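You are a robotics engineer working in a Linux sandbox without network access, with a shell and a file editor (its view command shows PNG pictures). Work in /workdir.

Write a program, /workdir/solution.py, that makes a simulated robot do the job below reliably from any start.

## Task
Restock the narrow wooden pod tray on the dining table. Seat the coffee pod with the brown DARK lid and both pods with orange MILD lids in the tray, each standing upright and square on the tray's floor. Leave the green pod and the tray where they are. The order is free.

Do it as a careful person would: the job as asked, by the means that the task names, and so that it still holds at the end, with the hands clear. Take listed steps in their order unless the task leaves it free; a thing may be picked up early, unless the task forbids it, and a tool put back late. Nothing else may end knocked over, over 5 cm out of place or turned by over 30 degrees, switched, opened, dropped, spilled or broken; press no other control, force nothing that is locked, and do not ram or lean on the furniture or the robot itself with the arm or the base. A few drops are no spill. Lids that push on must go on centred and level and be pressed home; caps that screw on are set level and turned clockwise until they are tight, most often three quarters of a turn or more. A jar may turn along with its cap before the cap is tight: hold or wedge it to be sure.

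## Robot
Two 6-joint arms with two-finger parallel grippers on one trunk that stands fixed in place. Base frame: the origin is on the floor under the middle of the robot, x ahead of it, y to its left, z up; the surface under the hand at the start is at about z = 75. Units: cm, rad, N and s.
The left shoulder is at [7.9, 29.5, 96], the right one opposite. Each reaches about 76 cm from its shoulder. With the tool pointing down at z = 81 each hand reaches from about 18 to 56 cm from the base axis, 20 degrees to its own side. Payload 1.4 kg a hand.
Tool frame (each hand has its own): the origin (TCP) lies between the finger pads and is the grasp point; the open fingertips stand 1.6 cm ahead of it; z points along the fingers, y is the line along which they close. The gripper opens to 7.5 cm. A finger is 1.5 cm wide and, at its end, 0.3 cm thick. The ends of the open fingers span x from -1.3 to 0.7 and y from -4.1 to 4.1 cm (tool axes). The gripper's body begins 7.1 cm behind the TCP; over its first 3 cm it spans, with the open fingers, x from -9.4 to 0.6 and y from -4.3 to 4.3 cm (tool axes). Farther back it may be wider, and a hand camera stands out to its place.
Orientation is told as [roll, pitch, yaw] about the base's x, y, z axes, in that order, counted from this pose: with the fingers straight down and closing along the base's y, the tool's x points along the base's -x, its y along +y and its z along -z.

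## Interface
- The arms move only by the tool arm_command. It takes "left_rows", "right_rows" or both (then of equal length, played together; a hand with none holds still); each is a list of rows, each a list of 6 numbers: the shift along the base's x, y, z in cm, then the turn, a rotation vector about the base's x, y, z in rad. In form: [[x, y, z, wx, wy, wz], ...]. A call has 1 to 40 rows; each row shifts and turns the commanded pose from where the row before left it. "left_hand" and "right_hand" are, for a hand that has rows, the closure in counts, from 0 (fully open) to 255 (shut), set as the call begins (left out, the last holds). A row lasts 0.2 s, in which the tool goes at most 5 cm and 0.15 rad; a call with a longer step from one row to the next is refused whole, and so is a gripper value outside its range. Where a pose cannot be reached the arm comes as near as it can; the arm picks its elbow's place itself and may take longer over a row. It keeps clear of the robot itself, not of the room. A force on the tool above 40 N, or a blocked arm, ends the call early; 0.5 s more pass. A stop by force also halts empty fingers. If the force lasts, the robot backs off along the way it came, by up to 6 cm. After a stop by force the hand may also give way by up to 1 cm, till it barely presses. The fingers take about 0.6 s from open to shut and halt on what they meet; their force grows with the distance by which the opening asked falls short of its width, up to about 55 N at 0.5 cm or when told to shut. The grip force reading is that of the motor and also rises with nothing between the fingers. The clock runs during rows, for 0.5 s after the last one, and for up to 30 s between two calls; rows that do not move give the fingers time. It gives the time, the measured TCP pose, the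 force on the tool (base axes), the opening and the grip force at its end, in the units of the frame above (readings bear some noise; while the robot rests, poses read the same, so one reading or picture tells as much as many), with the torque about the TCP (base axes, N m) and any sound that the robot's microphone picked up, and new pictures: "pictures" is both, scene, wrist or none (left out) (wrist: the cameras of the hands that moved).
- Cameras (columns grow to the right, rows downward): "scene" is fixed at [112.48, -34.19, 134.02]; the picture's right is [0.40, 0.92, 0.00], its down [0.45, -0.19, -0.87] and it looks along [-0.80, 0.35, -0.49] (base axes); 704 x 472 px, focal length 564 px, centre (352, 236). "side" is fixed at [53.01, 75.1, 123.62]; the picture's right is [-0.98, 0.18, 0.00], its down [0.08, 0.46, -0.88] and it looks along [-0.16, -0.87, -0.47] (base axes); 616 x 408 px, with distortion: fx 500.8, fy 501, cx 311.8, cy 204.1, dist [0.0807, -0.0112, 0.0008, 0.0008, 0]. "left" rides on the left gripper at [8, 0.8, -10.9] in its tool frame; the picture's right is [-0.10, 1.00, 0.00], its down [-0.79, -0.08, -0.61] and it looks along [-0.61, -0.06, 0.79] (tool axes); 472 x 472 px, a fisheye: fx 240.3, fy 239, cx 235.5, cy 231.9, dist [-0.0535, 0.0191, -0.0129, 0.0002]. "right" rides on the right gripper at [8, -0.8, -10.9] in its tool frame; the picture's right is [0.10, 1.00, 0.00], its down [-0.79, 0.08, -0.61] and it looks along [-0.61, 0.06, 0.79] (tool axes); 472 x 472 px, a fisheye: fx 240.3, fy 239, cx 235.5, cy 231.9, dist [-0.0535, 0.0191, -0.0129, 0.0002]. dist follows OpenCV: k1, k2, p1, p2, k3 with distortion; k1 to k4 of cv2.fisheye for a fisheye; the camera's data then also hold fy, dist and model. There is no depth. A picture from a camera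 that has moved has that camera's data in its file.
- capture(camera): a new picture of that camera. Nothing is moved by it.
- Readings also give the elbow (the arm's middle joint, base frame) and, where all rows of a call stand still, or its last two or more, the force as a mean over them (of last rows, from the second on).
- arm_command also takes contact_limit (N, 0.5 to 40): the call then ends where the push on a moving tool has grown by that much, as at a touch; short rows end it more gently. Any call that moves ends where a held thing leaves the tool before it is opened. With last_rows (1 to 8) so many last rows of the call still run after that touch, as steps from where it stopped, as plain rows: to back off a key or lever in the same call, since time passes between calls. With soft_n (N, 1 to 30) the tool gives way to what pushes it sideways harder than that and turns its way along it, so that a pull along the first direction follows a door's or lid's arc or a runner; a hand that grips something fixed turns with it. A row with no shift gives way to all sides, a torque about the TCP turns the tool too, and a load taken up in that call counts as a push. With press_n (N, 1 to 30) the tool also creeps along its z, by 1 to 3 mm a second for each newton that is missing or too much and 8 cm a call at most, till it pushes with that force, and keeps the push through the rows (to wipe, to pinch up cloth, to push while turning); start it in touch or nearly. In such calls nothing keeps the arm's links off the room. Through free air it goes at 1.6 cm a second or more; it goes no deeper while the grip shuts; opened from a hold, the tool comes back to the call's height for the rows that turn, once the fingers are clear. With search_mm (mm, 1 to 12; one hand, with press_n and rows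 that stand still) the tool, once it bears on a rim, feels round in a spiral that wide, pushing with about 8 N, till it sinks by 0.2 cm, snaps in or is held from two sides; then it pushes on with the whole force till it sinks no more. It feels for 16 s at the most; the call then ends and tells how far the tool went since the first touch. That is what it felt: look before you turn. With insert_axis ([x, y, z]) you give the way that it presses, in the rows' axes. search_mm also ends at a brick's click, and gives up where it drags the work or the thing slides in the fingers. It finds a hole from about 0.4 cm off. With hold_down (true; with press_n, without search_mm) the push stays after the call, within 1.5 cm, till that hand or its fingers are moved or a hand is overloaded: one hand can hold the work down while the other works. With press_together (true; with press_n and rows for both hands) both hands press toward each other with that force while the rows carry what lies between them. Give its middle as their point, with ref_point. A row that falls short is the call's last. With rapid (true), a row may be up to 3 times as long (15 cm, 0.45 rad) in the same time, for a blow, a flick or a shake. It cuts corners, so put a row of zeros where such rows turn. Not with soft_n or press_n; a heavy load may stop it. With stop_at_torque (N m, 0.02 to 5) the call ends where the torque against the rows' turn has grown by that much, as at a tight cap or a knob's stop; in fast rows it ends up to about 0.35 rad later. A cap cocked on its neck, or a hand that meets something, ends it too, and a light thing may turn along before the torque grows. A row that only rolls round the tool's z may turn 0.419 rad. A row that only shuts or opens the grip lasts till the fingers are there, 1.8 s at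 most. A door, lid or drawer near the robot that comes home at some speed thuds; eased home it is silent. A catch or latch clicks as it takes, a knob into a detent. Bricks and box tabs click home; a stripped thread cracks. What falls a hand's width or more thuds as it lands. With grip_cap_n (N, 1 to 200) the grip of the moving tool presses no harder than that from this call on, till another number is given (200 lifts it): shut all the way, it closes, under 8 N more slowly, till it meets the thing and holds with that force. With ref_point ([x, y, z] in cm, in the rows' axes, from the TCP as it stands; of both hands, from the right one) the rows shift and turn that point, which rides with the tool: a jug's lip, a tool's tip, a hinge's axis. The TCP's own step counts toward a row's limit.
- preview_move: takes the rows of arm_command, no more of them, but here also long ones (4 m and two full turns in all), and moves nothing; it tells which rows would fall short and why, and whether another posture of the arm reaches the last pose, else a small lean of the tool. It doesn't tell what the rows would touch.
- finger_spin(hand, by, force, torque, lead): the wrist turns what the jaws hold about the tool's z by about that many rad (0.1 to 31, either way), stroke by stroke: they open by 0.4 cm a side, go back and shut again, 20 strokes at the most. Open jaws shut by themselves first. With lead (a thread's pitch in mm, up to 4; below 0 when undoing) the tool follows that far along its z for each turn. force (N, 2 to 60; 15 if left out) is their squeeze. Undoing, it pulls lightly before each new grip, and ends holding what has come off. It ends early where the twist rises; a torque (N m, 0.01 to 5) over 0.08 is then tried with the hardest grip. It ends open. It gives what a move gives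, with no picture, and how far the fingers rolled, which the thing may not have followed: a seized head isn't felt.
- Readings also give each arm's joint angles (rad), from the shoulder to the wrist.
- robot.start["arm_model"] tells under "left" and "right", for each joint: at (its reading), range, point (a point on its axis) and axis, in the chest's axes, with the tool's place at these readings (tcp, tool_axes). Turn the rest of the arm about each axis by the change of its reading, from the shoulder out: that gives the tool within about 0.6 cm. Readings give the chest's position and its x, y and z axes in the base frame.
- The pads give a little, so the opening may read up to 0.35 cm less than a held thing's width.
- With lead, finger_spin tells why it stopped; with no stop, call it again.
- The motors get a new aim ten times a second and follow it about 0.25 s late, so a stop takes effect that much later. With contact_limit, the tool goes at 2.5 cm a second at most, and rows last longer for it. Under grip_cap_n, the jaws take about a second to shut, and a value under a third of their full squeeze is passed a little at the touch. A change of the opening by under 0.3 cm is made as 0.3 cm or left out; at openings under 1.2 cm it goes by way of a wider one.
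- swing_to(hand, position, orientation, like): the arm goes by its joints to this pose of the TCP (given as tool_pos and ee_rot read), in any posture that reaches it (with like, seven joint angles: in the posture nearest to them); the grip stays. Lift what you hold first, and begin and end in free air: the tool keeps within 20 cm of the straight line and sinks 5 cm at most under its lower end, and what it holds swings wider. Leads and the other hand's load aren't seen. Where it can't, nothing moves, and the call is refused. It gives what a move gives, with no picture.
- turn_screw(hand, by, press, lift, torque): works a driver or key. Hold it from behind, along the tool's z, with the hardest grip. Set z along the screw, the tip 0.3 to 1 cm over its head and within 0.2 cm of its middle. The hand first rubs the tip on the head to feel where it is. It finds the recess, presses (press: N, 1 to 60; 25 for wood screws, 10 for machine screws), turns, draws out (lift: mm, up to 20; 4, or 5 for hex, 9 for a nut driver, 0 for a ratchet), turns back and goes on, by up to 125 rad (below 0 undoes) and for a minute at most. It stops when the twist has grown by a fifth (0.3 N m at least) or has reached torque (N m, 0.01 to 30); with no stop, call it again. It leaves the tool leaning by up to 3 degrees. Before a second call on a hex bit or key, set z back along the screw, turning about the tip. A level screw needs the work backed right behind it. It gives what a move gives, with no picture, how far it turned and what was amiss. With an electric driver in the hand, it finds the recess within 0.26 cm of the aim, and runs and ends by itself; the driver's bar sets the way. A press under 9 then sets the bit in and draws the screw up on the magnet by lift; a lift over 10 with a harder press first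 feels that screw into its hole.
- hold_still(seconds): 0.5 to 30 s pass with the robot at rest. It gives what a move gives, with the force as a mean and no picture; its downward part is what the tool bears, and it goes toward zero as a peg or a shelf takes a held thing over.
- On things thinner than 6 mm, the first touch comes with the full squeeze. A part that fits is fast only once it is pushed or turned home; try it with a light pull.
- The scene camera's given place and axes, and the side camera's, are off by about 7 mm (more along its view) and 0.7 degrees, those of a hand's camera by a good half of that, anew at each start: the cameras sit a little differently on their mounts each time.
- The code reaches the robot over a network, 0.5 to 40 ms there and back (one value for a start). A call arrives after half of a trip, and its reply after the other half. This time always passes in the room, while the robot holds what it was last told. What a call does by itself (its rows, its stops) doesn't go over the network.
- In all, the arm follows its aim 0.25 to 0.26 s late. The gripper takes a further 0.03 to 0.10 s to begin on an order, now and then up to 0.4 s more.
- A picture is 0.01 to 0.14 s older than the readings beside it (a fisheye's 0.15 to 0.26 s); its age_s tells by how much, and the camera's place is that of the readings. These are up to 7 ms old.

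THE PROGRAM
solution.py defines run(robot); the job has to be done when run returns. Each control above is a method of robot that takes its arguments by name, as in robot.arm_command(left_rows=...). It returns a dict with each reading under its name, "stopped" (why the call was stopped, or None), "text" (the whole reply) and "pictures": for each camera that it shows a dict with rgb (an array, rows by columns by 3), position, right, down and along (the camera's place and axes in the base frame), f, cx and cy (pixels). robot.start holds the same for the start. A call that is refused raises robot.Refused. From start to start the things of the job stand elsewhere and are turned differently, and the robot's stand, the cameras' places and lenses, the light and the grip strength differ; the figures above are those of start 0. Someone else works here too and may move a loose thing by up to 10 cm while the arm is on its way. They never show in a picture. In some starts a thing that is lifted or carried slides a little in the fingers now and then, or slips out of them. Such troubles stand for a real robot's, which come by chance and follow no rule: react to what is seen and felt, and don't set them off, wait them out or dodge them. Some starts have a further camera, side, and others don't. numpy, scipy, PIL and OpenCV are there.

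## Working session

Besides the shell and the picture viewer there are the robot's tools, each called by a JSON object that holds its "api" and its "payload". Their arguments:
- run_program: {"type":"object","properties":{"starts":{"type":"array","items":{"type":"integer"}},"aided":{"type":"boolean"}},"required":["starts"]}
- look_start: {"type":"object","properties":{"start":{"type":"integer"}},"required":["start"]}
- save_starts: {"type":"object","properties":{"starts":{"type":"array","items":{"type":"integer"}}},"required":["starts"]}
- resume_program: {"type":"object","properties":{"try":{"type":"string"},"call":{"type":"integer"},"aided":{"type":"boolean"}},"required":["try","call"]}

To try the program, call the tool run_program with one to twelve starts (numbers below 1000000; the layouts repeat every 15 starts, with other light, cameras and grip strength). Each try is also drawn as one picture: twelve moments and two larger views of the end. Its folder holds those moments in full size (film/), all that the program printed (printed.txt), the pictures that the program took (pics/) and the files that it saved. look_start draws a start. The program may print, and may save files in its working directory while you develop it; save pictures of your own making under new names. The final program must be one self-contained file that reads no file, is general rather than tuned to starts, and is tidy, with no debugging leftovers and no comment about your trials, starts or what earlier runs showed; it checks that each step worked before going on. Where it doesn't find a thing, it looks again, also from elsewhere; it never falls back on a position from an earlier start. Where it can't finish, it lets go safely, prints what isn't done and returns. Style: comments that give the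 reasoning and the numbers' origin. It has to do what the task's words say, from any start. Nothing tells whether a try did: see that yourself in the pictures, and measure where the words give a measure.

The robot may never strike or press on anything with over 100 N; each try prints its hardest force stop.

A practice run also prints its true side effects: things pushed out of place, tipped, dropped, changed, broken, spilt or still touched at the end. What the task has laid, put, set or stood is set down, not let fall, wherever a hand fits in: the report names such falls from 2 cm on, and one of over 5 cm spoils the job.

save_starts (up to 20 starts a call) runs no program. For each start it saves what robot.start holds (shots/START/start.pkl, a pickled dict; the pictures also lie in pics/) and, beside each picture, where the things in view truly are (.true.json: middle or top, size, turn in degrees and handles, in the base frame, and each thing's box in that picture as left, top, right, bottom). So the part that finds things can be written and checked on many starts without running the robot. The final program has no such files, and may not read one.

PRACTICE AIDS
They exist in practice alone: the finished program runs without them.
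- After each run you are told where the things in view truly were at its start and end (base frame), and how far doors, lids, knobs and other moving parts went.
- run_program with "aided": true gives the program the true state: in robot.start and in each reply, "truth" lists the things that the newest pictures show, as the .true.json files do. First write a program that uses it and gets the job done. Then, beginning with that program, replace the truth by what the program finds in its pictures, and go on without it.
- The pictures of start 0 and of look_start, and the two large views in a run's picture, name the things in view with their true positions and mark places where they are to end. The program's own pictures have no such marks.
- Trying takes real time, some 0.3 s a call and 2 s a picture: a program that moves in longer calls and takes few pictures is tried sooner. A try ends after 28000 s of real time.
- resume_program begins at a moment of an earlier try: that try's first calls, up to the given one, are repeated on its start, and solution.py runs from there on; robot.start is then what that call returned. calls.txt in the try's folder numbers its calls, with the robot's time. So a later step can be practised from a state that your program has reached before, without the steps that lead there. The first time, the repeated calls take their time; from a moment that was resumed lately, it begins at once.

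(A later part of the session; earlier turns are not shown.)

```bash
cd /workdir && ls dev dev/parts && wc -l dev/parts/* && cat dev/mk.sh && cat dev/parts/10_head.py dev/parts/20_view.py
```

```text
dev:
aided1.py
bench.py
bench0.py
bench1.py
bench2.py
carries.pkl
col.py
col2.py
data.py
debug.py
edit.py
f1.py
f2.py
f3.py
f4.py
fallen.py
fing.py
geo.py
inhand.py
kin.py
m0.png
m1.png
m2.py
m3.py
mk.sh
parts
parts_007
rep.py
replay.py
rows.pkl
show.py
sol.py
sol_dev.py
summ.py
t.sh
tcal.py
theld.py
tlook.py
tplan.py
tplan2.py
v1.py
x_drop.py
x_drop2.py

dev/parts:
10_head.py
20_view.py
30_things.py
35_scene.py
37_fallen.py
40_hand.py
50_plan.py
60_job.py
   64 dev/parts/10_head.py
  188 dev/parts/20_view.py
  326 dev/parts/30_things.py
  128 dev/parts/35_scene.py
   91 dev/parts/37_fallen.py
  198 dev/parts/40_hand.py
  213 dev/parts/50_plan.py
  287 dev/parts/60_job.py
 1495 total
cat /workdir/dev/parts/*.py > /workdir/dev/sol.py
cat /workdir/dev/sol.py /workdir/dev/debug.py > /workdir/dev/sol_dev.py
"""Seat the DARK pod and both MILD pods upright in the narrow wooden tray.

All cameras together give a map of the tray and the pods. A small planner picks
the hand, the lean of the tool and the place in the tray. Each grip and each
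set-down is then steered by the hand's own camera, because the arm's readings
can be a centimetre and several degrees off. Lengths are in cm, angles in rad.
"""
import itertools
from collections import namedtuple
from functools import cached_property

import cv2
import numpy as np
from scipy.spatial.transform import Rotation

# ---------------------------------------------------------------- the things

TABLE_Z = 75.0                        # given; each view refines it for itself
POD_HEIGHT, POD_RADIUS = 4.6, 2.3     # a pod is a tapered cup with a foil lid
LID_RADIUS = 2.25                     # the coloured part, within a pale rim
NECK_RADIUS, FOOT_RADIUS = 2.15, 1.7  # the cup under its rim and at its foot
LYING = 1.44                          # its lean when it lies on its rim and its foot
TRAY_SIZE = np.array([24.0, 7.5, 2.0])
TRAY_WALL, TRAY_FLOOR = 0.7, 0.5      # so it is 22.6 x 6.1 inside
TRAY_CORNER = 1.0                     # radii, measured in pictures: of its corners,
TRAY_FOOT, TRAY_RIM = 0.6, 0.25       # and of its wall's lower and upper edge
# Nothing beyond this patch of table is within either arm's reach.
WORK_X, WORK_Y = (16.0, 82.0), (-56.0, 56.0)

UP = np.array([0.0, 0.0, 1.0])
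TOOL_DOWN = np.diag([-1.0, 1.0, -1.0])   # the tool's axes at zero roll, pitch, yaw
SIDE = {"left": 1, "right": -1}
WANTED = {"warm": 3, "green": 1}         # DARK and MILD lids are both "warm": all three go in


class Setback(Exception):
    """A step did not work out; the job goes on from a fresh look."""


def turn(vector):
    return Rotation.from_rotvec(vector).as_matrix()


def unit(vectors):
    return vectors / (np.linalg.norm(vectors, axis=-1, keepdims=True) + 1e-12)


def ramp(values, low, high):
    """A soft threshold: 0 up to low, 1 from high on."""
    return np.clip((values - low) / (high - low), 0, 1)


def circle(radius, z, angles):
    return np.stack([radius * np.cos(angles), radius * np.sin(angles), np.full(np.shape(angles), z)], -1)


def heading(yaw):
    return circle(1.0, 0.0, yaw)


def apart(a, b):
    """The distance between two points, seen from above."""
    return float(np.hypot(a[0] - b[0], a[1] - b[1]))


# ------------------------------------------------------------------ pictures

class View:
    """One picture: its camera, its colour maps, and a correction of its pose.

    The correction (fix) is a tilt about the base's x and y around a pivot, and
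    a lift. It makes the table lie level at TABLE_Z. For a hand's camera the
    pivot is the TCP, so what is measured near the fingers holds for the arm's
    readings, however far off these are.
    """

    def __init__(self, picture, hand=None):
        self.lens, self.fixed = picture, hand is None
        self.expected = np.zeros(3)
        if self.fixed:
            self.origin = np.array(picture["position"], float)
            self.axes = np.array([picture[k] for k in ("right", "down", "along")], float).T
            self.pivot = self.origin
            self.doubt = np.array([0.012, 0.012, 0.7])      # given: 0.7 degrees, 7 mm
        else:
            self.origin = hand.position + hand.axes @ hand.camera_origin
            self.axes = hand.axes @ hand.camera_axes
            self.pivot = hand.position
            self.doubt = np.array([0.05, 0.05, 0.6])        # given: 2 to 6 degrees, some mm
        self.limit = 3.5 * self.doubt
        if hand is not None and hand.fix is not None:
            # Most of an arm's error stays with it from one posture to the next.
            self.expected, self.doubt = hand.fix * [0.7, 0.7, 1], np.array([0.035, 0.035, 0.3])
        self.fix = self.expected
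        self.map_colours(picture["rgb"])
        self.fingers = np.zeros_like(self.hidden)
        for finger in hand.finger_corners() if hand is not None else []:
            self.hide(finger, self.fingers)
        self.hidden = np.maximum(self.hidden, self.fingers)

    def corrected(self, origin, axes, fix=None):
        """The true pose of something that rides with the camera and is read to be here."""
        fix = self.fix if fix is None else fix
        tilt = turn([fix[0], fix[1], 0.0])
        return self.pivot + tilt @ (origin - self.pivot) + fix[2] * UP, tilt @ axes

    def camera(self, fix=None):
        return self.corrected(self.origin, self.axes, fix)

    def eye(self):
        return self.camera()[0]

    def plausible(self):
        return bool((np.abs(self.fix) < self.limit).all())

    def project(self, points, fix=None):
        origin, axes = self.camera(fix)
        x, y, z = np.moveaxis((points - origin) @ axes, -1, 0)
        lens, k = self.lens, self.lens.get("dist")
        if lens.get("model") == "fisheye":
            off = np.hypot(x, y) + 1e-9
            angle = np.arctan2(off, z)
            seen = np.minimum(angle, 1.35)      # the polynomial folds back far outside the picture
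            gain = (seen * np.polyval([k[3], k[2], k[1], k[0], 1], seen ** 2) + angle - seen) / off
            x, y = x * gain, y * gain
        else:
            x, y = x / np.maximum(z, 1e-3), y / np.maximum(z, 1e-3)
            if k is not None:
                r2 = np.minimum(x * x + y * y, 1.5)
                gain = np.polyval([k[4], k[1], k[0], 1], r2)
                x, y = (x * gain + 2 * k[2] * x * y + k[3] * (r2 + 2 * x * x),
                        y * gain + 2 * k[3] * x * y + k[2] * (r2 + 2 * y * y))
        return np.stack([lens["cx"] + lens["f"] * x, lens["cy"] + lens.get("fy", lens["f"]) * y], -1)

    def scale(self, point):
        """Pixels per cm at this point."""
        return self.lens["f"] / np.linalg.norm(point - self.eye(), axis=-1)

    @staticmethod
    def sample(image, pixels, outside=0.0):
        """The image's values at these pixels, which come in an array of any shape."""
        flat = np.clip(pixels.reshape(-1, 2), -9, 9999).astype(np.float32)
        rows = np.pad(flat, ((0, -len(flat) % 256), (0, 0))).reshape(-1, 256, 2)
        values = cv2.remap(image, rows, None, cv2.INTER_LINEAR, borderValue=(outside,) * 3)
        return values.reshape(-1, *image.shape[2:])[:len(flat)].reshape(pixels.shape[:-1] + image.shape[2:])

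    def table_white(self, rgb):
        """The marble's colour in this picture, to take out exposure and cast."""
        x, y = np.meshgrid(np.arange(32.0, 80.0), np.arange(-45.0, 45.0))
        colours = self.sample(rgb, self.project(np.stack([x, y, x * 0 + TABLE_Z], -1))).reshape(-1, 3)
        colours = colours[colours.min(1) > 10]
        if len(colours) < 100:
            colours = rgb.reshape(-1, 3) + 1
        colours = colours[colours.min(1) > 0.6 * np.percentile(colours.min(1), 85)]
        unclipped = colours[colours.max(1) < 250]
        tints = unclipped if len(unclipped) > 20 else colours
        return np.median(tints / tints.mean(1, keepdims=True), 0) * np.median(colours.mean(1))

    def map_colours(self, rgb):
        """How much each pixel looks like a warm lid, the green lid, wood or table.

        (R - G) / (R - B) hardly changes under shadow or white glare. It is 0.33
        to 0.46 on the wood, 0.3 on a cup and 0.5 to 0.7 on orange and brown
        lids. Where the red channel clips, both drop, the more the paler they get.
        """
        raw = cv2.GaussianBlur(rgb.astype(np.float32), (0, 0), 0.7)
        self.colour = (raw / self.table_white(raw)).astype(np.float32)
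        r, g, b = np.moveaxis(self.colour, -1, 0)
        strength = (r - b) / (r + 0.1)
        hue = (r - g) / np.maximum(r - b, 1e-3)
        clipped = ramp(raw[..., 0], 244, 252) * np.interp(strength, [0.1, 0.2, 0.35, 0.7], [0, 0.2, 0.2, 0.06])
        # Clipped marble turns greenish when balanced, so green must show in the raw colours too.
        green = np.minimum((g - r) / (g + 0.1), (raw[..., 1] - raw[..., 0]) / (raw[..., 1] + 20) + 0.03)
        light = self.colour.mean(-1)
        self.maps = {
            "warm": ramp(hue + clipped, 0.45, 0.50) * ramp(strength, 0.04, 0.11),
            "green": ramp(green, 0.04, 0.10) * ramp(g - b, -0.04, 0.0),
            "wood": (1 - ramp(hue + np.minimum(clipped, 0.07), 0.45, 0.50)) * ramp(strength, 0.22, 0.40),
            "table": ramp(light, 0.38, 0.48) * (1 - ramp(strength, 0.15, 0.25)),
            "finger": (1 - ramp(light, 0.40, 0.60)) * (1 - ramp(strength, 0.20, 0.35)),
        }
        # The robot is black and grey; what lies behind it is unknown.
        self.hidden = ((light < 0.33) & (np.abs(strength) < 0.16) & (green < 0.08)).astype(np.float32)

    def hide(self, points, mask=None):
        """Mark what lies behind the convex body with these corners as unknown."""
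        mask = self.hidden if mask is None else mask
        hull = cv2.convexHull(np.clip(self.project(points), -2000, 2000).round().astype(np.int32))
        cv2.fillConvexPoly(mask, hull, 1.0)
        cv2.polylines(mask, [hull], True, 1.0, 2)

    def sharpness(self, points):
        """Pixels per cm of table at these points, the foreshortened way."""
        return -unit(points - self.eye())[..., 2] * self.scale(points)

    def tells(self, points):
        """Which of these points on the table are seen steeply and closely enough to tell."""
        rays = unit(points - self.eye())
        return (rays[..., 2] < -0.14) & (self.sharpness(points) > 1.0) & (rays @ self.camera()[1][:, 2] > 0.3)

    def say(self, points):
        """How much this view counts for a faint shape at these points: its pixels per cm over 3."""
        clear = self.sample(cv2.dilate(self.hidden, np.ones((15, 15))), self.project(points), 1.0) < 0.1
        return self.tells(points) * clear * np.maximum(self.scale(points) - 3, 0)

    @cached_property
    def grain(self):
        """Each pixel's slope of light and tint, as the cosine and sine of twice its direction.

        Slopes under 1.2 % a pixel fade out, for the cameras' noise is about that.
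        """
        r, _, b = np.moveaxis(self.colour, -1, 0)
        dy, dx = np.gradient(np.dstack([np.log(self.colour.mean(-1) + 0.1), (r - b) / (r + 0.1)]), axis=(0, 1))
        xx, yy, xy = (dx * dx).sum(-1), (dy * dy).sum(-1), (dx * dy).sum(-1)
        gain = (1 - cv2.dilate(self.hidden, np.ones((5, 5)))) / (xx + yy + 0.012 ** 2)
        return np.dstack([(xx - yy) * gain, 2 * xy * gain]).astype(np.float32)

    def edge_across(self, pixels, normals):
        """1 where an edge runs across the normal, -1 where one runs along it, 0 where there is none."""
        x, y = np.moveaxis(normals, -1, 0)
        return (self.sample(self.grain, pixels) * np.stack([x * x - y * y, 2 * x * y], -1)).sum(-1)

    def find_edges(self, pixels, normals, reach, colour, plain, hidden):
        """Along each outward normal, find where this colour ends, within reach pixels.

        The colour map tells which edge is meant; at the points marked plain, any
        clear edge will do. The steepest change next to it tells where it is, to
        a fraction of a pixel. Gives the offsets, which of them are edges, and
        which could be seen.
        """
        half = int(np.ceil(2 * reach))
        steps = np.arange(-half - 6, half + 7) * 0.5
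        line = pixels[:, None] + normals[:, None] * steps[:, None]

        def band(values, first, last):
            return np.mean([values[:, 6 + k:7 + 2 * half + k] for k in range(first, last + 1)], 0)

        likeness, rgb = self.sample(self.maps[colour], line), self.sample(self.colour, line)
        blocked = band(self.sample(hidden, line, 1.0), -2, 6) > 0.25
        change = band(rgb, 1, 2) - band(rgb, -2, -1)
        # The tray's shadow begins at its foot, so there only a change of tint counts.
        slope = np.abs(change[..., 0] - change[..., 2]) if colour == "wood" else np.linalg.norm(change, axis=-1)
        contrast = np.linalg.norm(band(rgb, 2, 5) - band(rgb, -5, -2), axis=-1)
        drop = np.where(np.reshape(plain, (-1, 1)), slope / (slope + 0.07),
                        band(likeness, -6, -2) - band(likeness, 2, 6)) * ~blocked
        offsets = steps[6:-6]
        best = np.argmax(drop - 0.25 * np.abs(offsets) / reach, 1)
        weight = slope ** 4 * (np.abs(offsets - offsets[best, None]) <= 2) + 1e-12
        rows = np.arange(len(best))
        found = (drop[rows, best] > 0.4) & (contrast[rows, best] > 0.09)
        return (weight * offsets).sum(1) / weight.sum(1), found, found | ~blocked[:, half]
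```

```bash
cd /workdir && cat dev/parts/30_things.py
```

```text
# --------------------------------------------------- things and their outlines

FREE = 10.0     # a doubt so wide that it holds nothing back


class Thing:
    """A body of known shape at origin and axes, to be fitted to a picture.

    doubt says how far it may be from there (x, y, z and turns about them; 0
    is fixed). outline(eye) gives, in its own frame, points on its outline as
    seen from the eye, the outline's direction there, points inside it, and
    which of them are plain edges that no colour map shows.
    """

    def __init__(self, origin, axes, doubt):
        self.origin, self.axes, self.doubt = np.array(origin, float), axes, np.array(doubt, float)
        self.weight = 0.0       # how much its sighting counts in the map
        # For each point of the outline, after a fit:
        self.on_edge = self.in_sight = np.zeros(1, bool)

    def support(self):
        """The share of its outline in sight that lies on an edge."""
        return self.on_edge.sum() / max(self.in_sight.sum(), 1)

    def world(self, points):
        return self.origin + points @ self.axes.T

    def local(self, points):
        return (points - self.origin) @ self.axes


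class Pod(Thing):
    """Its origin is the middle of its lid, and its z points out of the lid."""

    def __init__(self, origin, colour, axes=np.eye(3), doubt=(FREE, FREE, 0.1, 0, 0, 0)):
        super().__init__(origin, axes, doubt)
        self.colour = colour

    def outline(self, eye):
        angles = np.linspace(0, 2 * np.pi, 40, endpoint=False)
        return circle(LID_RADIUS, 0, angles), circle(1, 0, angles + np.pi / 2), np.zeros((40, 3)), False

    def corners(self, margin=0.0):
        angles = np.linspace(0, 2 * np.pi, 16, endpoint=False)
        return self.world(np.vstack([circle(POD_RADIUS + margin, margin, angles),
                                     circle(FOOT_RADIUS + margin, -POD_HEIGHT - margin, angles)]))

    def shows_letters(self, view):
        """Lids carry white letters, which lookalike patches of floor or chair lack."""
        angles = np.linspace(0, 2 * np.pi, 30, endpoint=False)
        spots = np.vstack([circle(radius, 0, angles) for radius in (0.3, 0.7, 1.1, 1.5, 1.8)])
        blue = view.sample(view.colour, view.project(self.world(spots)))[:, 2]
        return np.ptp(np.percentile(blue, [20, 92])) > 0.06 and np.percentile(blue, 92) > 0.25

    def foot(self):
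        return self.origin - POD_HEIGHT * self.axes[:, 2]

    def middle(self):
        return self.origin - POD_HEIGHT / 2 * self.axes[:, 2]

    def bottom(self):
        return self.corners()[:, 2].min()

    def lean(self):
        return np.arccos(np.clip(self.axes[2, 2], -1, 1))

    def fallen(self):
        return self.lean() > 0.6        # from here on its weight hangs outside its foot


class WholePod(Pod):
    """A pod fitted by its cup as well: for close views, where the lid may be edge-on or turned away."""

    @staticmethod
    def shows_lid(eye):
        return eye[2] > 0.2 * np.linalg.norm(eye)

    def outline(self, eye):
        taper = (NECK_RADIUS - FOOT_RADIUS) / POD_HEIGHT
        facing = np.arctan2(eye[1], eye[0])
        # The cup's side is seen within this angle of the part that faces the eye.
        half = np.arccos(np.clip((NECK_RADIUS + taper * eye[2]) / np.hypot(eye[0], eye[1]), -1, 1))
        depths = np.linspace(-0.7, 0.4 - POD_HEIGHT, 10)
        parts = []
        for angle in (facing - half, facing + half) if 0.6 < half < 2.6 else ():
            side = circle(NECK_RADIUS + taper * depths, 0, np.full(10, angle)) + depths[:, None] * UP
            parts.append((side, np.tile(unit(side[0] - side[-1]), (10, 1)), depths[:, None] * UP))
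        # The outline follows an end's near arc, or its far arc if that end faces the eye.
        near, far = (middle + np.linspace(-0.8, 0.8, 14) * width
                     for middle, width in ((facing, half), (facing + np.pi, np.pi - half)))
        lid_shows = self.shows_lid(eye)
        ends = [(FOOT_RADIUS, -POD_HEIGHT, far if eye[2] < -POD_HEIGHT else near)] if half > 0.6 else []
        if eye[2] + POD_HEIGHT < -0.2 * np.linalg.norm(eye):
            ends.append((FOOT_RADIUS, -POD_HEIGHT, near))       # the foot shows all round
        if not lid_shows:
            ends.append((POD_RADIUS, 0, far if eye[2] > 0 else near))
        for radius, z, angles in ends:
            parts.append((circle(radius, z, angles), circle(1, 0, angles + np.pi / 2),
                          np.tile(-POD_HEIGHT / 2 * UP, (14, 1))))
        plain = sum(len(part[0]) for part in parts)
        if lid_shows:
            parts.append(super().outline(eye)[:3])
        points, along, inside = map(np.vstack, zip(*parts))
        return points, along, inside, np.arange(len(points)) < plain


class Tray(Thing):
    """Its origin is under its middle, on the table, and its x runs along it."""

    colour = "wood"

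    def __init__(self, x, y, yaw, doubt=(FREE, FREE, 0, 0, 0, 1)):
        super().__init__([x, y, TABLE_Z], turn(yaw * UP), doubt)

    def outline(self, eye):
        a, b = TRAY_SIZE[:2] / 2 - TRAY_CORNER
        # 30 points along each side, then 16 round each end, its corners included.
        bends = np.r_[-1.1, -0.8, -0.5, np.zeros(10), 0.5, 0.8, 1.1]
        across = np.r_[[-b] * 3, np.linspace(-b, b, 10), [b] * 3]
        core = np.array([(x, s * b, 0) for s in (1, -1) for x in np.linspace(-a, a, 30)]
                        + [(s * a, s * y, 0) for s in (1, -1) for y in across])
        out = circle(1, 0, np.r_[[np.pi / 2] * 30, [-np.pi / 2] * 30, bends, bends + np.pi])
        points = core + TRAY_CORNER * out
        # A wall that faces the eye ends where the ray grazes its rounded foot, any other at its rim.
        facing = ((eye - points) * out).sum(1)[:, None]
        radius = np.where(facing > 0, TRAY_FOOT, TRAY_RIM)
        centre = points - radius * out + np.where(facing > 0, radius, TRAY_SIZE[2] - radius) * UP
        points = centre + radius * unit((eye[2] - TRAY_SIZE[2] / 2) * out - facing * UP)
        return points, np.cross(UP, out), points - out, False

    def yaw(self):
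        return np.arctan2(self.axes[1, 0], self.axes[0, 0])

    def turned_from(self, other):
        """Its yaw less the other's; both ends of a tray are alike."""
        return (self.yaw() - other.yaw() + np.pi / 2) % np.pi - np.pi / 2

    def matches(self, other):
        """Do these agree within the errors of two cameras?"""
        return apart(self.origin, other.origin) < 4.0 and abs(self.turned_from(other)) < 0.2

    def pinned(self):
        """Did the fit find both long sides and an end?"""
        sides, ends = self.on_edge[:60].reshape(2, -1).sum(1), self.on_edge[60:].reshape(2, -1).sum(1)
        return self.support() > 0.7 and sides.min() >= 6 and sides.sum() >= 20 and ends.max() >= 3

    def holds(self, point, margin=0.0):
        """Is this point over the tray's floor, margin or more from its walls?"""
        return bool((np.abs(self.local(point)[:2]) < TRAY_SIZE[:2] / 2 - TRAY_WALL - margin).all())


def outline_pixels(view, thing):
    """A thing's outline in its own frame and in the picture, its outward normals, its plain points."""
    points, along, inside, plain = thing.outline(thing.local(view.eye()))
    pixels = view.project(thing.world(points))
    normals = unit(view.project(thing.world(points + 0.02 * along)) - pixels)[:, ::-1] * [1, -1]
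    normals *= np.sign((normals * (pixels - view.project(thing.world(inside)))).sum(1))[:, None]
    return points, pixels, normals, plain


def fit(view, things, reaches, hidden=None, covariance=None):
    """Move the things, and correct the view, till their outlines lie on edges.

    There is one round for each reach (cm): look for edges that far from the
    outlines, then solve for the poses that meet them, weighed against the doubts.
    Gives the covariance that is left; an earlier one may be added to the doubts.
    """
    hidden = view.hidden if hidden is None else hidden
    starts = [(thing.origin, thing.axes) for thing in things]
    doubt = np.concatenate([view.doubt] + [thing.doubt for thing in things])
    state = np.concatenate([view.fix - view.expected, np.zeros(6 * len(things))])
    free = np.flatnonzero(doubt)
    prior = np.linalg.inv(np.diag(doubt[free] ** 2) + (0 if covariance is None else covariance))

    def pose(i, state):
        change = state[3 + 6 * i:9 + 6 * i]
        return starts[i][0] + change[:3], turn(change[3:]) @ starts[i][1]

    for reach in reaches:
        matches = []
        for i, thing in enumerate(things):
            points, pixels, normals, plain = outline_pixels(view, thing)
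            scale = view.scale(thing.world(points)).mean()
            mask = hidden
            if isinstance(thing, Tray):     # pods cover parts of the tray's outline
                mask = hidden.copy()
                for pod in things:
                    if isinstance(pod, Pod):
                        view.hide(pod.corners(), mask)
            span = max(2.0, reach * scale)
            offsets, found, thing.in_sight = view.find_edges(pixels, normals, span, thing.colour, plain, mask)
            thing.on_edge = found & (np.abs(offsets) < max(1.2, 0.1 * scale))
            goals = pixels + normals * offsets[:, None]
            matches.append((points[found], normals[found], goals[found], np.full(found.sum(), span / 4)))

        def misfit(state):
            parts = []
            for i, (points, normals, goals, _) in enumerate(matches):
                origin, axes = pose(i, state)
                parts.append(((view.project(origin + points @ axes.T, view.expected + state[:3]) - goals) * normals).sum(1))
            return np.concatenate(parts)

        spread = np.concatenate([match[3] for match in matches])
        error = misfit(state)
        slope = np.stack([(misfit(state + 1e-4 * np.eye(len(state))[k]) - error) / 1e-4 for k in free], 1)
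        step = np.zeros(len(free))
        for widen in (3, 1.5, 1, 1):
            # Stray edges (letters, shadows) get little weight. Neighbouring points
            # share their errors, so each counts as good to three times the spread.
            weight = 1 / (1 + ((error + slope @ step) / (widen * spread)) ** 2) / (3 * spread) ** 2
            normal = slope.T @ (slope * weight[:, None]) + prior
            step = -np.linalg.solve(normal, slope.T @ (weight * error) + prior @ state[free])
        state[free] += step
        view.fix = view.expected + state[:3]
        for i, thing in enumerate(things):
            thing.origin, thing.axes = pose(i, state)
    return np.linalg.inv(normal)


class Tracker:
    """Follows one thing through a hand's views on its way down.

    One view, above all a slanting one, mixes up range, height and tilt. The
    arm's errors change little over a short move, so views from several heights
    sort them out. This is a Kalman filter, with fit() as its update.
    """

    def __init__(self, view, thing, drift, hidden):
        self.thing, self.drift, self.view = thing, np.array(drift), view
        self.covariance = fit(view, [thing], (0.6, 0.4, 0.25, 0.15, 0.15), hidden)

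    def update(self, view, hidden):
        view.fix = view.expected = self.view.fix
        view.doubt, self.thing.doubt = np.array([0.008, 0.008, 0.08]), self.drift
        self.covariance = fit(view, [self.thing], (1.4, 1.0, 0.7, 0.4, 0.25, 0.15, 0.15), hidden, self.covariance)
        self.view = view


def table_grid(step, z):
    x, y = np.meshgrid(np.arange(*WORK_X, step), np.arange(*WORK_Y, step), indexing="ij")
    return np.stack([x, y, np.full(x.shape, z)], -1)


def fit_tray(view, tray):
    """Fit the tray from a rough pose. If that fails, the view is left as it was.

    Its long sides hold it everywhere but lengthwise, so it is slid along them
    to where its whole outline has wood within and none without.
    """
    before = view.fix
    fit(view, [tray], (2.0, 1.5, 1.0, 0.6))
    start, best = tray.origin, (-np.inf, None)
    for shift in np.arange(-9, 9.1, 0.5):
        tray.origin = start + shift * tray.axes[:, 0]
        points, pixels, normals, _ = outline_pixels(view, tray)
        depth = (0.3 * view.scale(tray.world(points)) + 1)[:, None] * normals
        inner, outer = (view.sample(view.maps["wood"], pixels + s * depth) for s in (-1, 1))
        bare = view.sample(view.maps["table"], pixels - depth)
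        shown = 1 - view.sample(view.hidden, pixels, 1.0)
        # Only an end can tell; the sides just must not run out over bare table.
        score = (shown * (inner - outer))[60:].sum() - (shown * bare).sum() - 0.1 * abs(shift)
        if score > best[0]:
            best = (score, tray.origin)
    tray.origin = best[1]
    fit(view, [tray], (0.8, 0.5, 0.3, 0.25, 0.25))
    if tray.pinned() and view.plausible():
        return tray
    view.fix = before
    return None


def find_tray(view):
    """Search the table for a wooden oblong with marble round it, and fit the tray."""
    cell = 0.5
    grid = table_grid(cell, TABLE_Z + TRAY_SIZE[2] / 2)
    pixels = view.project(grid)
    shown = (1 - view.sample(view.hidden, pixels, 1.0)) * view.tells(grid)
    wood, table = (view.sample(view.maps[k], pixels) * shown for k in ("wood", "table"))
    x, y = np.meshgrid(*[np.arange(-32, 33) * cell] * 2, indexing="ij")
    best = (0.0, None)
    for yaw in np.radians(np.arange(0, 180, 5)):
        beyond = np.maximum(np.abs(x * np.cos(yaw) + y * np.sin(yaw)) - TRAY_SIZE[0] / 2,
                            np.abs(y * np.cos(yaw) - x * np.sin(yaw)) - TRAY_SIZE[1] / 2)
        inner, outer = (beyond < 0).astype(np.float32), ((beyond > 0.7) & (beyond < 2.7)).astype(np.float32)
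        score = (cv2.filter2D(wood - 0.5 * table, -1, inner / inner.sum(), borderType=cv2.BORDER_CONSTANT)
                 + cv2.filter2D(0.3 * table - wood, -1, outer / outer.sum(), borderType=cv2.BORDER_CONSTANT))
        if score.max() > best[0]:
            best = (score.max(), (*grid.reshape(-1, 3)[score.argmax(), :2], yaw))
    return fit_tray(view, Tray(*best[1])) if best[0] > 0.35 else None


def find_lids(view, colour, axes, z, doubt):
    """Search the table for lids of this colour, turned by axes, with their middle at z."""
    spots = table_grid(0.5, z).reshape(-1, 3)
    rays = spots - view.eye()
    pixels = view.project(spots)
    # A lid seen at under 8 degrees is too thin to tell.
    keep = ((view.sample(cv2.blur(view.maps[colour], (7, 7)), pixels) > 0.2)
            & (-unit(rays) @ axes[:, 2] > 0.14) & view.tells(spots))
    if not keep.any():
        return []
    spots, pixels = spots[keep], pixels[keep]
    angles = np.linspace(0, 2 * np.pi, 20, endpoint=False)
    rim = view.project(spots[:, None] + circle(LID_RADIUS, 0, angles) @ axes.T) - pixels[:, None]
    scores = 0
    for size in (0.85, 1.0, 1.18):      # an error in the camera's tilt changes the range
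        inner, outer = (pixels[:, None] + rim * size * share for share in (0.78, 1.3))
        drop = view.sample(view.maps[colour], inner) - view.sample(view.maps[colour], outer)
        scores = np.maximum(scores, drop.mean(1))
    pods, before = [], view.fix
    for _ in range(12):
        k = int(np.argmax(scores))
        if scores[k] < 0.3:
            break
        scores[np.linalg.norm(spots - spots[k], axis=1) < 2.5] = 0
        pod = Pod(spots[k], colour, axes, doubt)
        fit(view, [pod], (0.8, 0.5, 0.3, 0.2, 0.2))
        real = view.plausible() and pod.support() > 0.6 and pod.in_sight.mean() > 0.55 and pod.shows_letters(view)
        # Undo this one lid's correction of the view, but keep the lid on its ray.
        (eye, fitted), view.fix = view.camera(), before
        ray = view.camera()[1] @ fitted.T @ (pod.origin - eye)
        pod.origin = view.eye() + ray * (z - view.eye()[2]) / min(ray[2], -1e-3)
        if real and all(apart(pod.origin, other.origin) > 3 for other in pods):
            pods.append(pod)
    return pods
```

```bash
cd /workdir && cat dev/parts/35_scene.py
```

```text
# -------------------------------------------------------------------- the map

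class Scene:
    """The tray (or None) and the pods: as one view shows them, or as a map of several."""

    def __init__(self, tray, pods, view=None):
        self.tray, self.pods, self.view = tray, pods, view

    def coloured(self, colour):
        return [pod for pod in self.pods if pod.colour == colour]

    def seated(self):
        return [pod for pod in self.coloured("warm")
                if self.tray is not None and self.tray.holds(pod.origin) and not pod.fallen()]

    def loose(self):
        return [pod for pod in self.coloured("warm") if pod not in self.seated()]

    def nearest(self, pod, within):
        """This scene's pod that stands for that one, or None."""
        near = [other for other in self.coloured(pod.colour) if apart(other.middle(), pod.middle()) < within]
        return min(near, key=lambda other: apart(other.middle(), pod.middle()), default=None)

    def rules_out(self, pod, origin):
        """Has this view a better sight of that place than the pod had, and no such lid there?"""
        view = self.view
        # A pale link of an arm, in a fixed camera's way, would pass for bare table.
        if view is None or view.fixed or pod.fallen():
            return False
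        if not view.tells(origin) or view.sharpness(origin) ** 2 < pod.weight:
            return False
        angles = np.linspace(0, 2 * np.pi, 24, endpoint=False)
        pixels = view.project(origin + np.vstack([circle(radius, 0, angles) for radius in (0.7, 1.5, 2.3)]))
        return (view.sample(view.hidden, pixels, 1.0).mean() < 0.1
                and view.sample(view.maps[pod.colour], pixels).mean() < 0.05)


def look(view, known=None):
    """What one picture shows. known is the map so far, if there is one."""
    def standing():
        return [pod for colour in WANTED
                for pod in find_lids(view, colour, np.eye(3), TABLE_Z + POD_HEIGHT, (FREE, FREE, 0.3, 0, 0, 0))]

    # A pod before the tray's wall would pass for its end, so pods are blanked out first.
    pods, hidden = standing(), view.hidden.copy()
    for pod in pods + (known.pods if known is not None else []):
        view.hide(pod.corners(0.2))
    tray = None
    if known is not None and known.tray is not None:
        tray = fit_tray(view, Tray(*known.tray.origin[:2], known.tray.yaw()))
    tray = tray or find_tray(view)
    view.hidden = hidden
    if tray is not None:
        pods = standing()       # again, now that the tray has levelled the view
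    for pod in pods:
        if tray is not None and tray.holds(pod.origin):
            ray = pod.origin - view.eye()
            pod.origin = pod.origin + ray * TRAY_FLOOR / ray[2]
        pod.doubt[2] = 0.1
    for pod in known.pods if known is not None else []:
        spot = laid_over(pod.middle(), known.tray, tray)
        if pod.fallen() and view.say(spot) > 4:
            pod = resting(spot, pod.axes, tray)
            score, shift = match(view, pod, 3.6)
            if score > 0.3:
                # It may have rolled, or lean on the tray's wall.
                pod = WholePod(pod.origin + shift, "warm", pod.axes, (FREE, FREE, 0.15, 0.1, 0.1, 0.2))
                pods = [other for other in pods if apart(other.origin, pod.origin) > 4.0] + [pod]
    things = pods + ([tray] if tray is not None else [])
    if things:
        fit(view, things, (0.6, 0.4, 0.25, 0.2, 0.2))
    for thing in things:
        thing.weight = view.sharpness(thing.origin) ** 2
    return Scene(tray, pods, view)


def laid_over(points, source, target):
    """Points of a view that shows the tray as source, for one that shows it as target.

    Each camera is off by a centimetre or two as a whole, and this takes it out.
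    """
    if source is None or target is None or not source.matches(target):
        return points
    return target.origin + (points - source.origin) @ turn(target.turned_from(source) * UP).T


def merge(scenes, wanted):
    """One map from several scenes, with at most the wanted number of pods of each colour."""
    trays, tray = [scene.tray for scene in scenes if scene.tray is not None], None
    if trays:
        best = max(trays, key=lambda a: sum(b.weight for b in trays if a.matches(b)))
        group = [other for other in trays if best.matches(other)]
        poses = [(*other.origin[:2], best.yaw() + other.turned_from(best)) for other in group]
        tray = Tray(*np.average(poses, axis=0, weights=[other.weight for other in group]))
    sightings = [(pod, laid_over(pod.origin, scene.tray, tray)) for scene in scenes for pod in scene.pods]
    groups = []
    for pod, origin in sorted(sightings, key=lambda sighting: -sighting[0].weight):
        # Two pods cannot be nearer than their width, so nearer sightings are of one pod.
        group = next((g for g in groups if apart(g[0][1], origin) < 1.7 * POD_RADIUS), None)
        if group is None:
            groups.append([(pod, origin)])
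        elif group[0][0].colour == pod.colour:
            group.append((pod, origin))
    pods = []
    for group in sorted(groups, key=lambda g: -sum(pod.weight for pod, _ in g)):
        best = group[0][0]
        pod = Pod(np.average([origin for _, origin in group], axis=0, weights=[p.weight for p, _ in group]),
                  best.colour, best.axes)
        pod.weight = best.weight
        if not any(scene.rules_out(pod, laid_over(pod.origin, tray, scene.tray))
                   for scene in scenes if not any(sighting in scene.pods for sighting, _ in group)):
            pods.append(pod)
    return Scene(tray, [pod for colour, count in wanted.items()
                        for pod in [pod for pod in pods if pod.colour == colour][:count]])


def bare_spots(views):
    """Places near the robot with 6 cm of marble all round: well inside the table's edge."""
    spots = np.array([(x, y, TABLE_Z) for x in range(30, 55, 6) for y in range(-36, 37, 8)])
    rings = spots[:, None] + 6 * heading(np.linspace(0, 2 * np.pi, 12, endpoint=False))
    votes = 0
    for view in views:
        pixels = view.project(rings)
        shown = view.tells(rings) * (1 - view.sample(view.hidden, pixels, 1.0))
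        votes = votes + shown * (view.sample(view.maps["table"], pixels) - 0.5)
    return {tuple(spot) for spot in spots[votes.min(1) > 0.2]}
```

```bash
cd /workdir && cat dev/parts/37_fallen.py dev/parts/40_hand.py
```

```text
# ---------------------------------------------------------------- fallen pods

# The ways a pod can rest: upright, on its lid, and on its side in 24 directions.
RESTS = [np.eye(3), turn([np.pi, 0, 0])] + [turn(LYING * heading(yaw)) for yaw in np.radians(np.arange(0, 360, 15))]


def resting(place, axes, tray=None):
    """A pod that rests with its middle over this place, turned by axes."""
    pod = WholePod(place + POD_HEIGHT / 2 * axes[:, 2], "warm", axes)
    pod.origin[2] += TABLE_Z - pod.bottom() + (TRAY_FLOOR if tray is not None and tray.holds(place) else 0)
    return pod


def match(view, pod, reach):
    """Slide the pod up to reach cm over the table, to where the picture looks most like it.

    Its cream cup has the marble's colour, so shape has to tell: edges that run
    with the outline, no vein across the cup, and the lid where it should show.
    Gives the score (marble gets up to about 0.35, a pod 0.4 to 1) and the shift.
    """
    steps = np.arange(-reach, reach + 0.1, 0.2)
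    shifts = np.stack(np.meshgrid(steps, steps, 0.0), -1).reshape(-1, 3)
    slides = (view.project(pod.middle() + shifts) - view.project(pod.middle()))[:, None]
    _, pixels, normals, _ = outline_pixels(view, pod)
    lengths = np.linalg.norm(np.gradient(pixels, axis=0), axis=1).clip(0, 0.4 * view.scale(pod.origin))
    scores = view.edge_across(pixels + slides, normals) @ lengths / lengths.sum()

    eye = pod.local(view.eye())
    angles, depths = np.meshgrid(np.arctan2(eye[1], eye[0]) + np.linspace(-0.7, 0.7, 4), np.linspace(1, 3.8, 5))
    cup = view.project(pod.world(circle(1.95, 0, angles.ravel()) - depths.reshape(-1, 1) * UP)) + slides
    veins = np.maximum(view.edge_across(cup, unit(view.project(pod.origin) - view.project(pod.foot()))), 0)
    scores -= np.hypot(*unit(eye)[:2]) * (0.5 * veins + view.sample(view.maps["warm"], cup)).mean(1)
    if pod.shows_lid(eye):
        lid = view.project(pod.world(circle(1.7, 0, np.linspace(0, 2 * np.pi, 12, endpoint=False)))) + slides
        scores += 0.5 * (view.sample(view.maps["warm"], lid).mean(1) - 0.5)
    scores -= 0.08 * np.linalg.norm(shifts, axis=1) / reach
    return scores.max(), shifts[scores.argmax()]


def likely_places(scenes, tray):
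    """The 20 places that are most plainly ringed by edges, 1.8 to 3 cm out, in all the views."""
    grid = table_grid(0.7, TABLE_Z + POD_RADIUS)
    outward = heading(np.linspace(0, 2 * np.pi, 24, endpoint=False))[:, :2]
    votes = np.zeros(grid.shape[:2])
    for scene in scenes:
        view, spots = scene.view, laid_over(grid, tray, scene.tray)
        pixels, steps = view.project(spots)[..., None, :], view.scale(spots)[..., None, None] * outward
        ring = np.max([view.edge_across(pixels + radius * steps, outward)
                       for radius in np.arange(1.8, 3.1, 0.2)], 0).mean(-1)
        ring, say = cv2.dilate(ring, np.ones((3, 3))), view.say(spots)
        if say.any():
            votes += say * (ring - np.median(ring[say > 0]))
    places = []
    for _ in range(20):
        places.append(grid.reshape(-1, 3)[votes.argmax()])
        votes[np.linalg.norm(grid - places[-1], axis=-1) < 2.5] = -np.inf
    return places


def weigh(scenes, tray, place):
    """The evidence of all views for a pod near this place, and its likeliest rest there."""
    evidence, shifts, total = np.zeros(len(RESTS)), np.zeros((len(RESTS), 3)), 1e-9
    for scene in scenes:
        spot = laid_over(place, tray, scene.tray)
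        say = scene.view.say(spot)
        for k, axes in enumerate(RESTS if say > 0 else ()):
            score, shift = match(scene.view, resting(spot, axes, scene.tray), 2.0)
            evidence[k] += say * (score - 0.25)
            shifts[k] += say * shift
        total += say
    k = evidence.argmax()
    # Chance scores add up as a square root. Marble then stays under 0.3.
    return evidence[k] / np.sqrt(total + 4), resting(place + shifts[k] / total, RESTS[k], tray)


def with_fallen(known, scenes, count):
    """The map, with up to count warm pods that are sought anew, however they may rest."""
    for scene in scenes:
        for pod in scene.coloured("green"):
            scene.view.hide(pod.corners(0.2))
    standing = known.coloured("warm")
    places = [pod.middle() for pod in standing] + likely_places(scenes, known.tray)
    weighed = sorted((weigh(scenes, known.tray, place) for place in places), key=lambda pair: -pair[0])
    pods = []
    # One view can take a lying pod's lid for a standing one's, so those come last.
    for pod in [pod for evidence, pod in weighed if evidence > 0.45] + standing:
        if all(apart(pod.middle(), other.middle()) > 4.0 for other in pods):
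            pods.append(pod)
    return Scene(known.tray, pods[:count] + known.coloured("green"))

# ------------------------------------------------------------------ the hands

OPEN_WIDTH = 7.5
RELEASE_WIDTH = 6.2     # frees the rim by 0.8 cm a side, and stays clear of the next pod
GRIP_FORCE = 10         # N: ample for a pod of some grams, and easy on its thin cup
# The lid's middle in the tool's frame. The rim then bears on the middle of the
# pads, and the fingertips stay 0.9 cm above the tray's wall.
GRIP = np.array([-0.35, 0.0, -0.6])
LOW_GRIP = np.array([-0.35, 0.0, 0.3])  # for a fallen pod: the fingertips stay 0.5 cm above the table
# With the TCP here, a held pod passes 3.3 cm above the others: a stretched arm dips by up
# to 2.7 cm where its elbow turns back. Any higher, and a pod that slips out bounces farther.
CLEAR_Z = 87.4
STILL = (0.0,) * 6                      # a row that does not move
PARK = (33.0, 38.0, 98.0, -0.3, 0.2)    # x, y, z, yaw, tilt: aside, with a view of the table

# One finger's outline as the hand's camera sees it, in the tool's frame with y
# counted from the finger's inner face: up the inner edge, over the tip, and
# down the outer edge. The tip is given; the slopes are measured in pictures.
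FINGER_EDGE = np.array([[-3.1, 0, -2.0], [-0.8, 0, 1.6], [0.55, 0, 1.6], [0.55, 0.28, 1.6], [0.55, 0.95, -1.5]])
FINGER_BASE = np.array([[0.6, 2.2, -5.5], [0.6, 0, -7.0], [-7.0, 0, -5.5], [-7.0, 2.2, -5.5]])


class Fingers(Thing):
    """Both fingers, in a frame that has the tool's axes and the camera as its origin."""

    colour = "finger"

    def __init__(self, hand):
        # Given: the camera sits about 4 mm and 0.4 degrees off on its mount.
        super().__init__(hand.position + hand.axes @ hand.camera_origin, hand.axes, [0.4] * 3 + [0.007] * 3)
        self.edges = [(FINGER_EDGE + [0, hand.width / 2, 0]) * [1, s, 1] - hand.camera_origin for s in (1, -1)]

    def outline(self, eye):
        points, along, inside = [], [], []
        for edge in self.edges:
            for a, b, count in zip(edge, edge[1:], (12, 5, 3, 14)):
                points += list(a + (b - a) * ((np.arange(count) + 0.5) / count)[:, None])
                along += [unit(b - a)] * count
                inside += [(edge[0] + edge[2] + edge[-1]) / 3] * count
        return np.array(points), np.array(along), np.array(inside), False


def tool_axes(yaw, tilt):
    """The tool heads along yaw, with its fingers leaning ahead by tilt and its jaws level."""
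    return Rotation.from_euler("ZY", np.stack([yaw, np.negative(tilt)], -1)).as_matrix() @ TOOL_DOWN


def grip_place(pod, axes):
    """Where the TCP goes to grip this pod, by its rim unless that is on the table."""
    if not pod.fallen():
        return pod.origin - axes @ GRIP
    return (pod.origin if pod.lean() < 2.3 else pod.middle()) - axes @ LOW_GRIP


class Hand:
    """One arm's readings and moves, and the pod that it holds.

    Rows shift the commanded pose, which the tool trails by up to a centimetre.
    Each move is counted from the measured pose, so the next one takes up what
    the last one left.
    """

    def __init__(self, robot, name):
        self.robot, self.name = robot, name
        self.read(robot.start)
        picture = robot.start["pictures"][name]
        self.camera_origin = (np.array(picture["position"]) - self.position) @ self.axes
        self.camera_axes = self.axes.T @ np.array([picture[k] for k in ("right", "down", "along")]).T
        self.calibrated = self.parked = self.resting = False
        self.fix = None         # the correction of its view at the last grip
        self.load = None        # the held pod, in the tool's frame
        self.taken_at = None    # the position, yaw and tilt at the last grip
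        self.calibrate(picture)

    def read(self, reply):
        self.position = np.array(reply[self.name + "_tool_pos"], float)
        self.axes = Rotation.from_euler("xyz", reply[self.name + "_ee_rot"]).as_matrix() @ TOOL_DOWN
        self.width = reply[self.name + "_gripper_width"]
        self.yaw = np.arctan2(-self.axes[0, 1], self.axes[1, 1])
        self.tilt = np.arctan2(self.axes[:, 2] @ heading(self.yaw), -self.axes[2, 2])

    def finger_corners(self):
        corners = np.vstack([FINGER_EDGE, FINGER_BASE]) + [0, self.width / 2, 0]
        return [self.position + (corners * [1, s, 1]) @ self.axes.T for s in (1, -1)]

    def calibrate(self, picture):
        """Find where the camera truly sits on the hand, from how it sees the fingers."""
        view = View(picture, self)
        view.fix = view.expected = view.doubt = np.zeros(3)
        fingers = Fingers(self)
        fit(view, [fingers], (1.2, 0.8, 0.5, 0.3, 0.15, 0.15), np.zeros_like(view.hidden))
        if fingers.support() > 0.7:
            self.camera_origin = self.camera_origin + fingers.local(view.origin)
            self.camera_axes = fingers.axes.T @ view.axes
            self.calibrated = True

    def settle(self):
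        """Wait till the arm rests. It swings on after a move, and a picture is up to 0.26 s old."""
        for _ in range(4):
            if self.resting:
                break
            position, axes = self.position, self.axes
            self.read(self.robot.hold_still(seconds=0.5))
            self.resting = np.abs(self.position - position).max() < 0.1 and np.abs(self.axes - axes).max() < 0.005

    def view(self):
        """A new picture from this hand's camera."""
        self.settle()
        picture = self.robot.capture(camera=self.name)["pictures"][self.name]
        if not self.calibrated and self.load is None:
            self.calibrate(picture)
        return View(picture, self)

    def command(self, rows, **options):
        self.parked = self.resting = False
        rows = np.array(rows, float).tolist()
        for first in range(0, len(rows), 40):
            reply = self.robot.arm_command(**{self.name + "_rows": rows[first:first + 40]}, **options)
            self.read(reply)
            if reply["stopped"]:
                raise Setback(f"the {self.name} arm was stopped ({reply['stopped']})")

    def go(self, position, yaw, tilt, step):
        """Move straight there, at most step cm a row. The yaw runs the way that the wrist's range allows."""
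        shift, yaw, tilt = position - self.position, yaw - self.yaw, tilt - self.tilt
        # The soft joints overshoot at a sudden stop, so the speed rises and falls as a sine.
        count = int(np.pi / 2 * max(np.linalg.norm(shift) / step, np.hypot(yaw, tilt) / 0.11)) + 1
        done = (1 - np.cos(np.linspace(0, np.pi, count + 1))) / 2
        axes = tool_axes(self.yaw + done * yaw, self.tilt + done * tilt)
        turns = Rotation.from_matrix(axes[1:] @ axes[:-1].transpose(0, 2, 1)).as_rotvec()
        # The jaws' own small slant is taken out along the way.
        turns += np.clip(Rotation.from_matrix(axes[0] @ self.axes.T).as_rotvec() / count, -0.02, 0.02)
        self.command([*np.c_[np.diff(done)[:, None] * shift, turns], STILL])

    def shift(self, by, step):
        count = int(np.linalg.norm(by) / step) + 1
        self.command([(*by / count, 0, 0, 0)] * count + [STILL])

    def clear_z(self):
        """CLEAR_Z, as this arm reads it."""
        return CLEAR_Z - (0.0 if self.fix is None else self.fix[2])

    def rise(self):
        """Go straight up till the hand, and what it holds, clear every pod."""
        for _ in range(2):
            if self.position[2] < self.clear_z() - 1.2:
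                # Friction keeps back about 1 cm.
                self.shift((self.clear_z() - self.position[2] + 1.0) * UP, 2.0)

    def set_opening(self, width):
        self.command([STILL] * 3, **{self.name + "_hand": round(255 * (1 - width / OPEN_WIDTH))},
                     grip_cap_n=GRIP_FORCE)

    def release(self):
        self.load = None
        self.set_opening(RELEASE_WIDTH)

    def visit(self, x, y, z, yaw, tilt):
        """Go to a pose that is given for the left hand, or to its mirror image."""
        self.rise()
        side = SIDE[self.name]
        self.go(np.array([x, y * side, z]), yaw * side, tilt, 4.0)

    def park(self):
        if not self.parked:
            self.visit(*PARK)
            self.parked = True

    def grips_pod(self):
        """The rim is 4.6 cm wide, the cup's middle 3.9, and the pads give up to 0.35 cm."""
        return 3.3 < self.width < 5.0

    def held_pod(self, view):
        """Where this view shows the held pod to be, which may have slid in the fingers."""
        if not self.grips_pod():
            raise Setback("the pod slipped out")
        doubt, view.doubt = view.doubt, np.zeros(3)     # it rides with the camera
        position, axes = view.corrected(self.position, self.axes)
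        best = None
        # It slides downward, or swings about the jaws' line.
        for drop, swing in itertools.product((0, 0.9, -0.9), (0, 0.35, -0.35)):
            pod = WholePod(position + axes @ self.load.origin - drop * UP, "warm",
                           turn(swing * axes[:, 1]) @ axes @ self.load.axes, (0.3, 0.3, 0.5, 0.15, 0.15, 0.15))
            fit(view, [pod], (0.8, 0.5, 0.3, 0.2, 0.15), view.fingers)
            if best is None or pod.support() > best.support() + 0.05:
                best = pod
            if best.support() > 0.75:
                break
        view.doubt = doubt
        if best.support() > 0.6:
            self.load = Pod((best.origin - position) @ axes, "warm", axes.T @ best.axes)
        return self.carried(view)

    def carried(self, view):
        """The held pod, by this view's correction as it stands."""
        position, axes = view.corrected(self.position, self.axes)
        return Pod(position + axes @ self.load.origin, "warm", axes @ self.load.axes)
```

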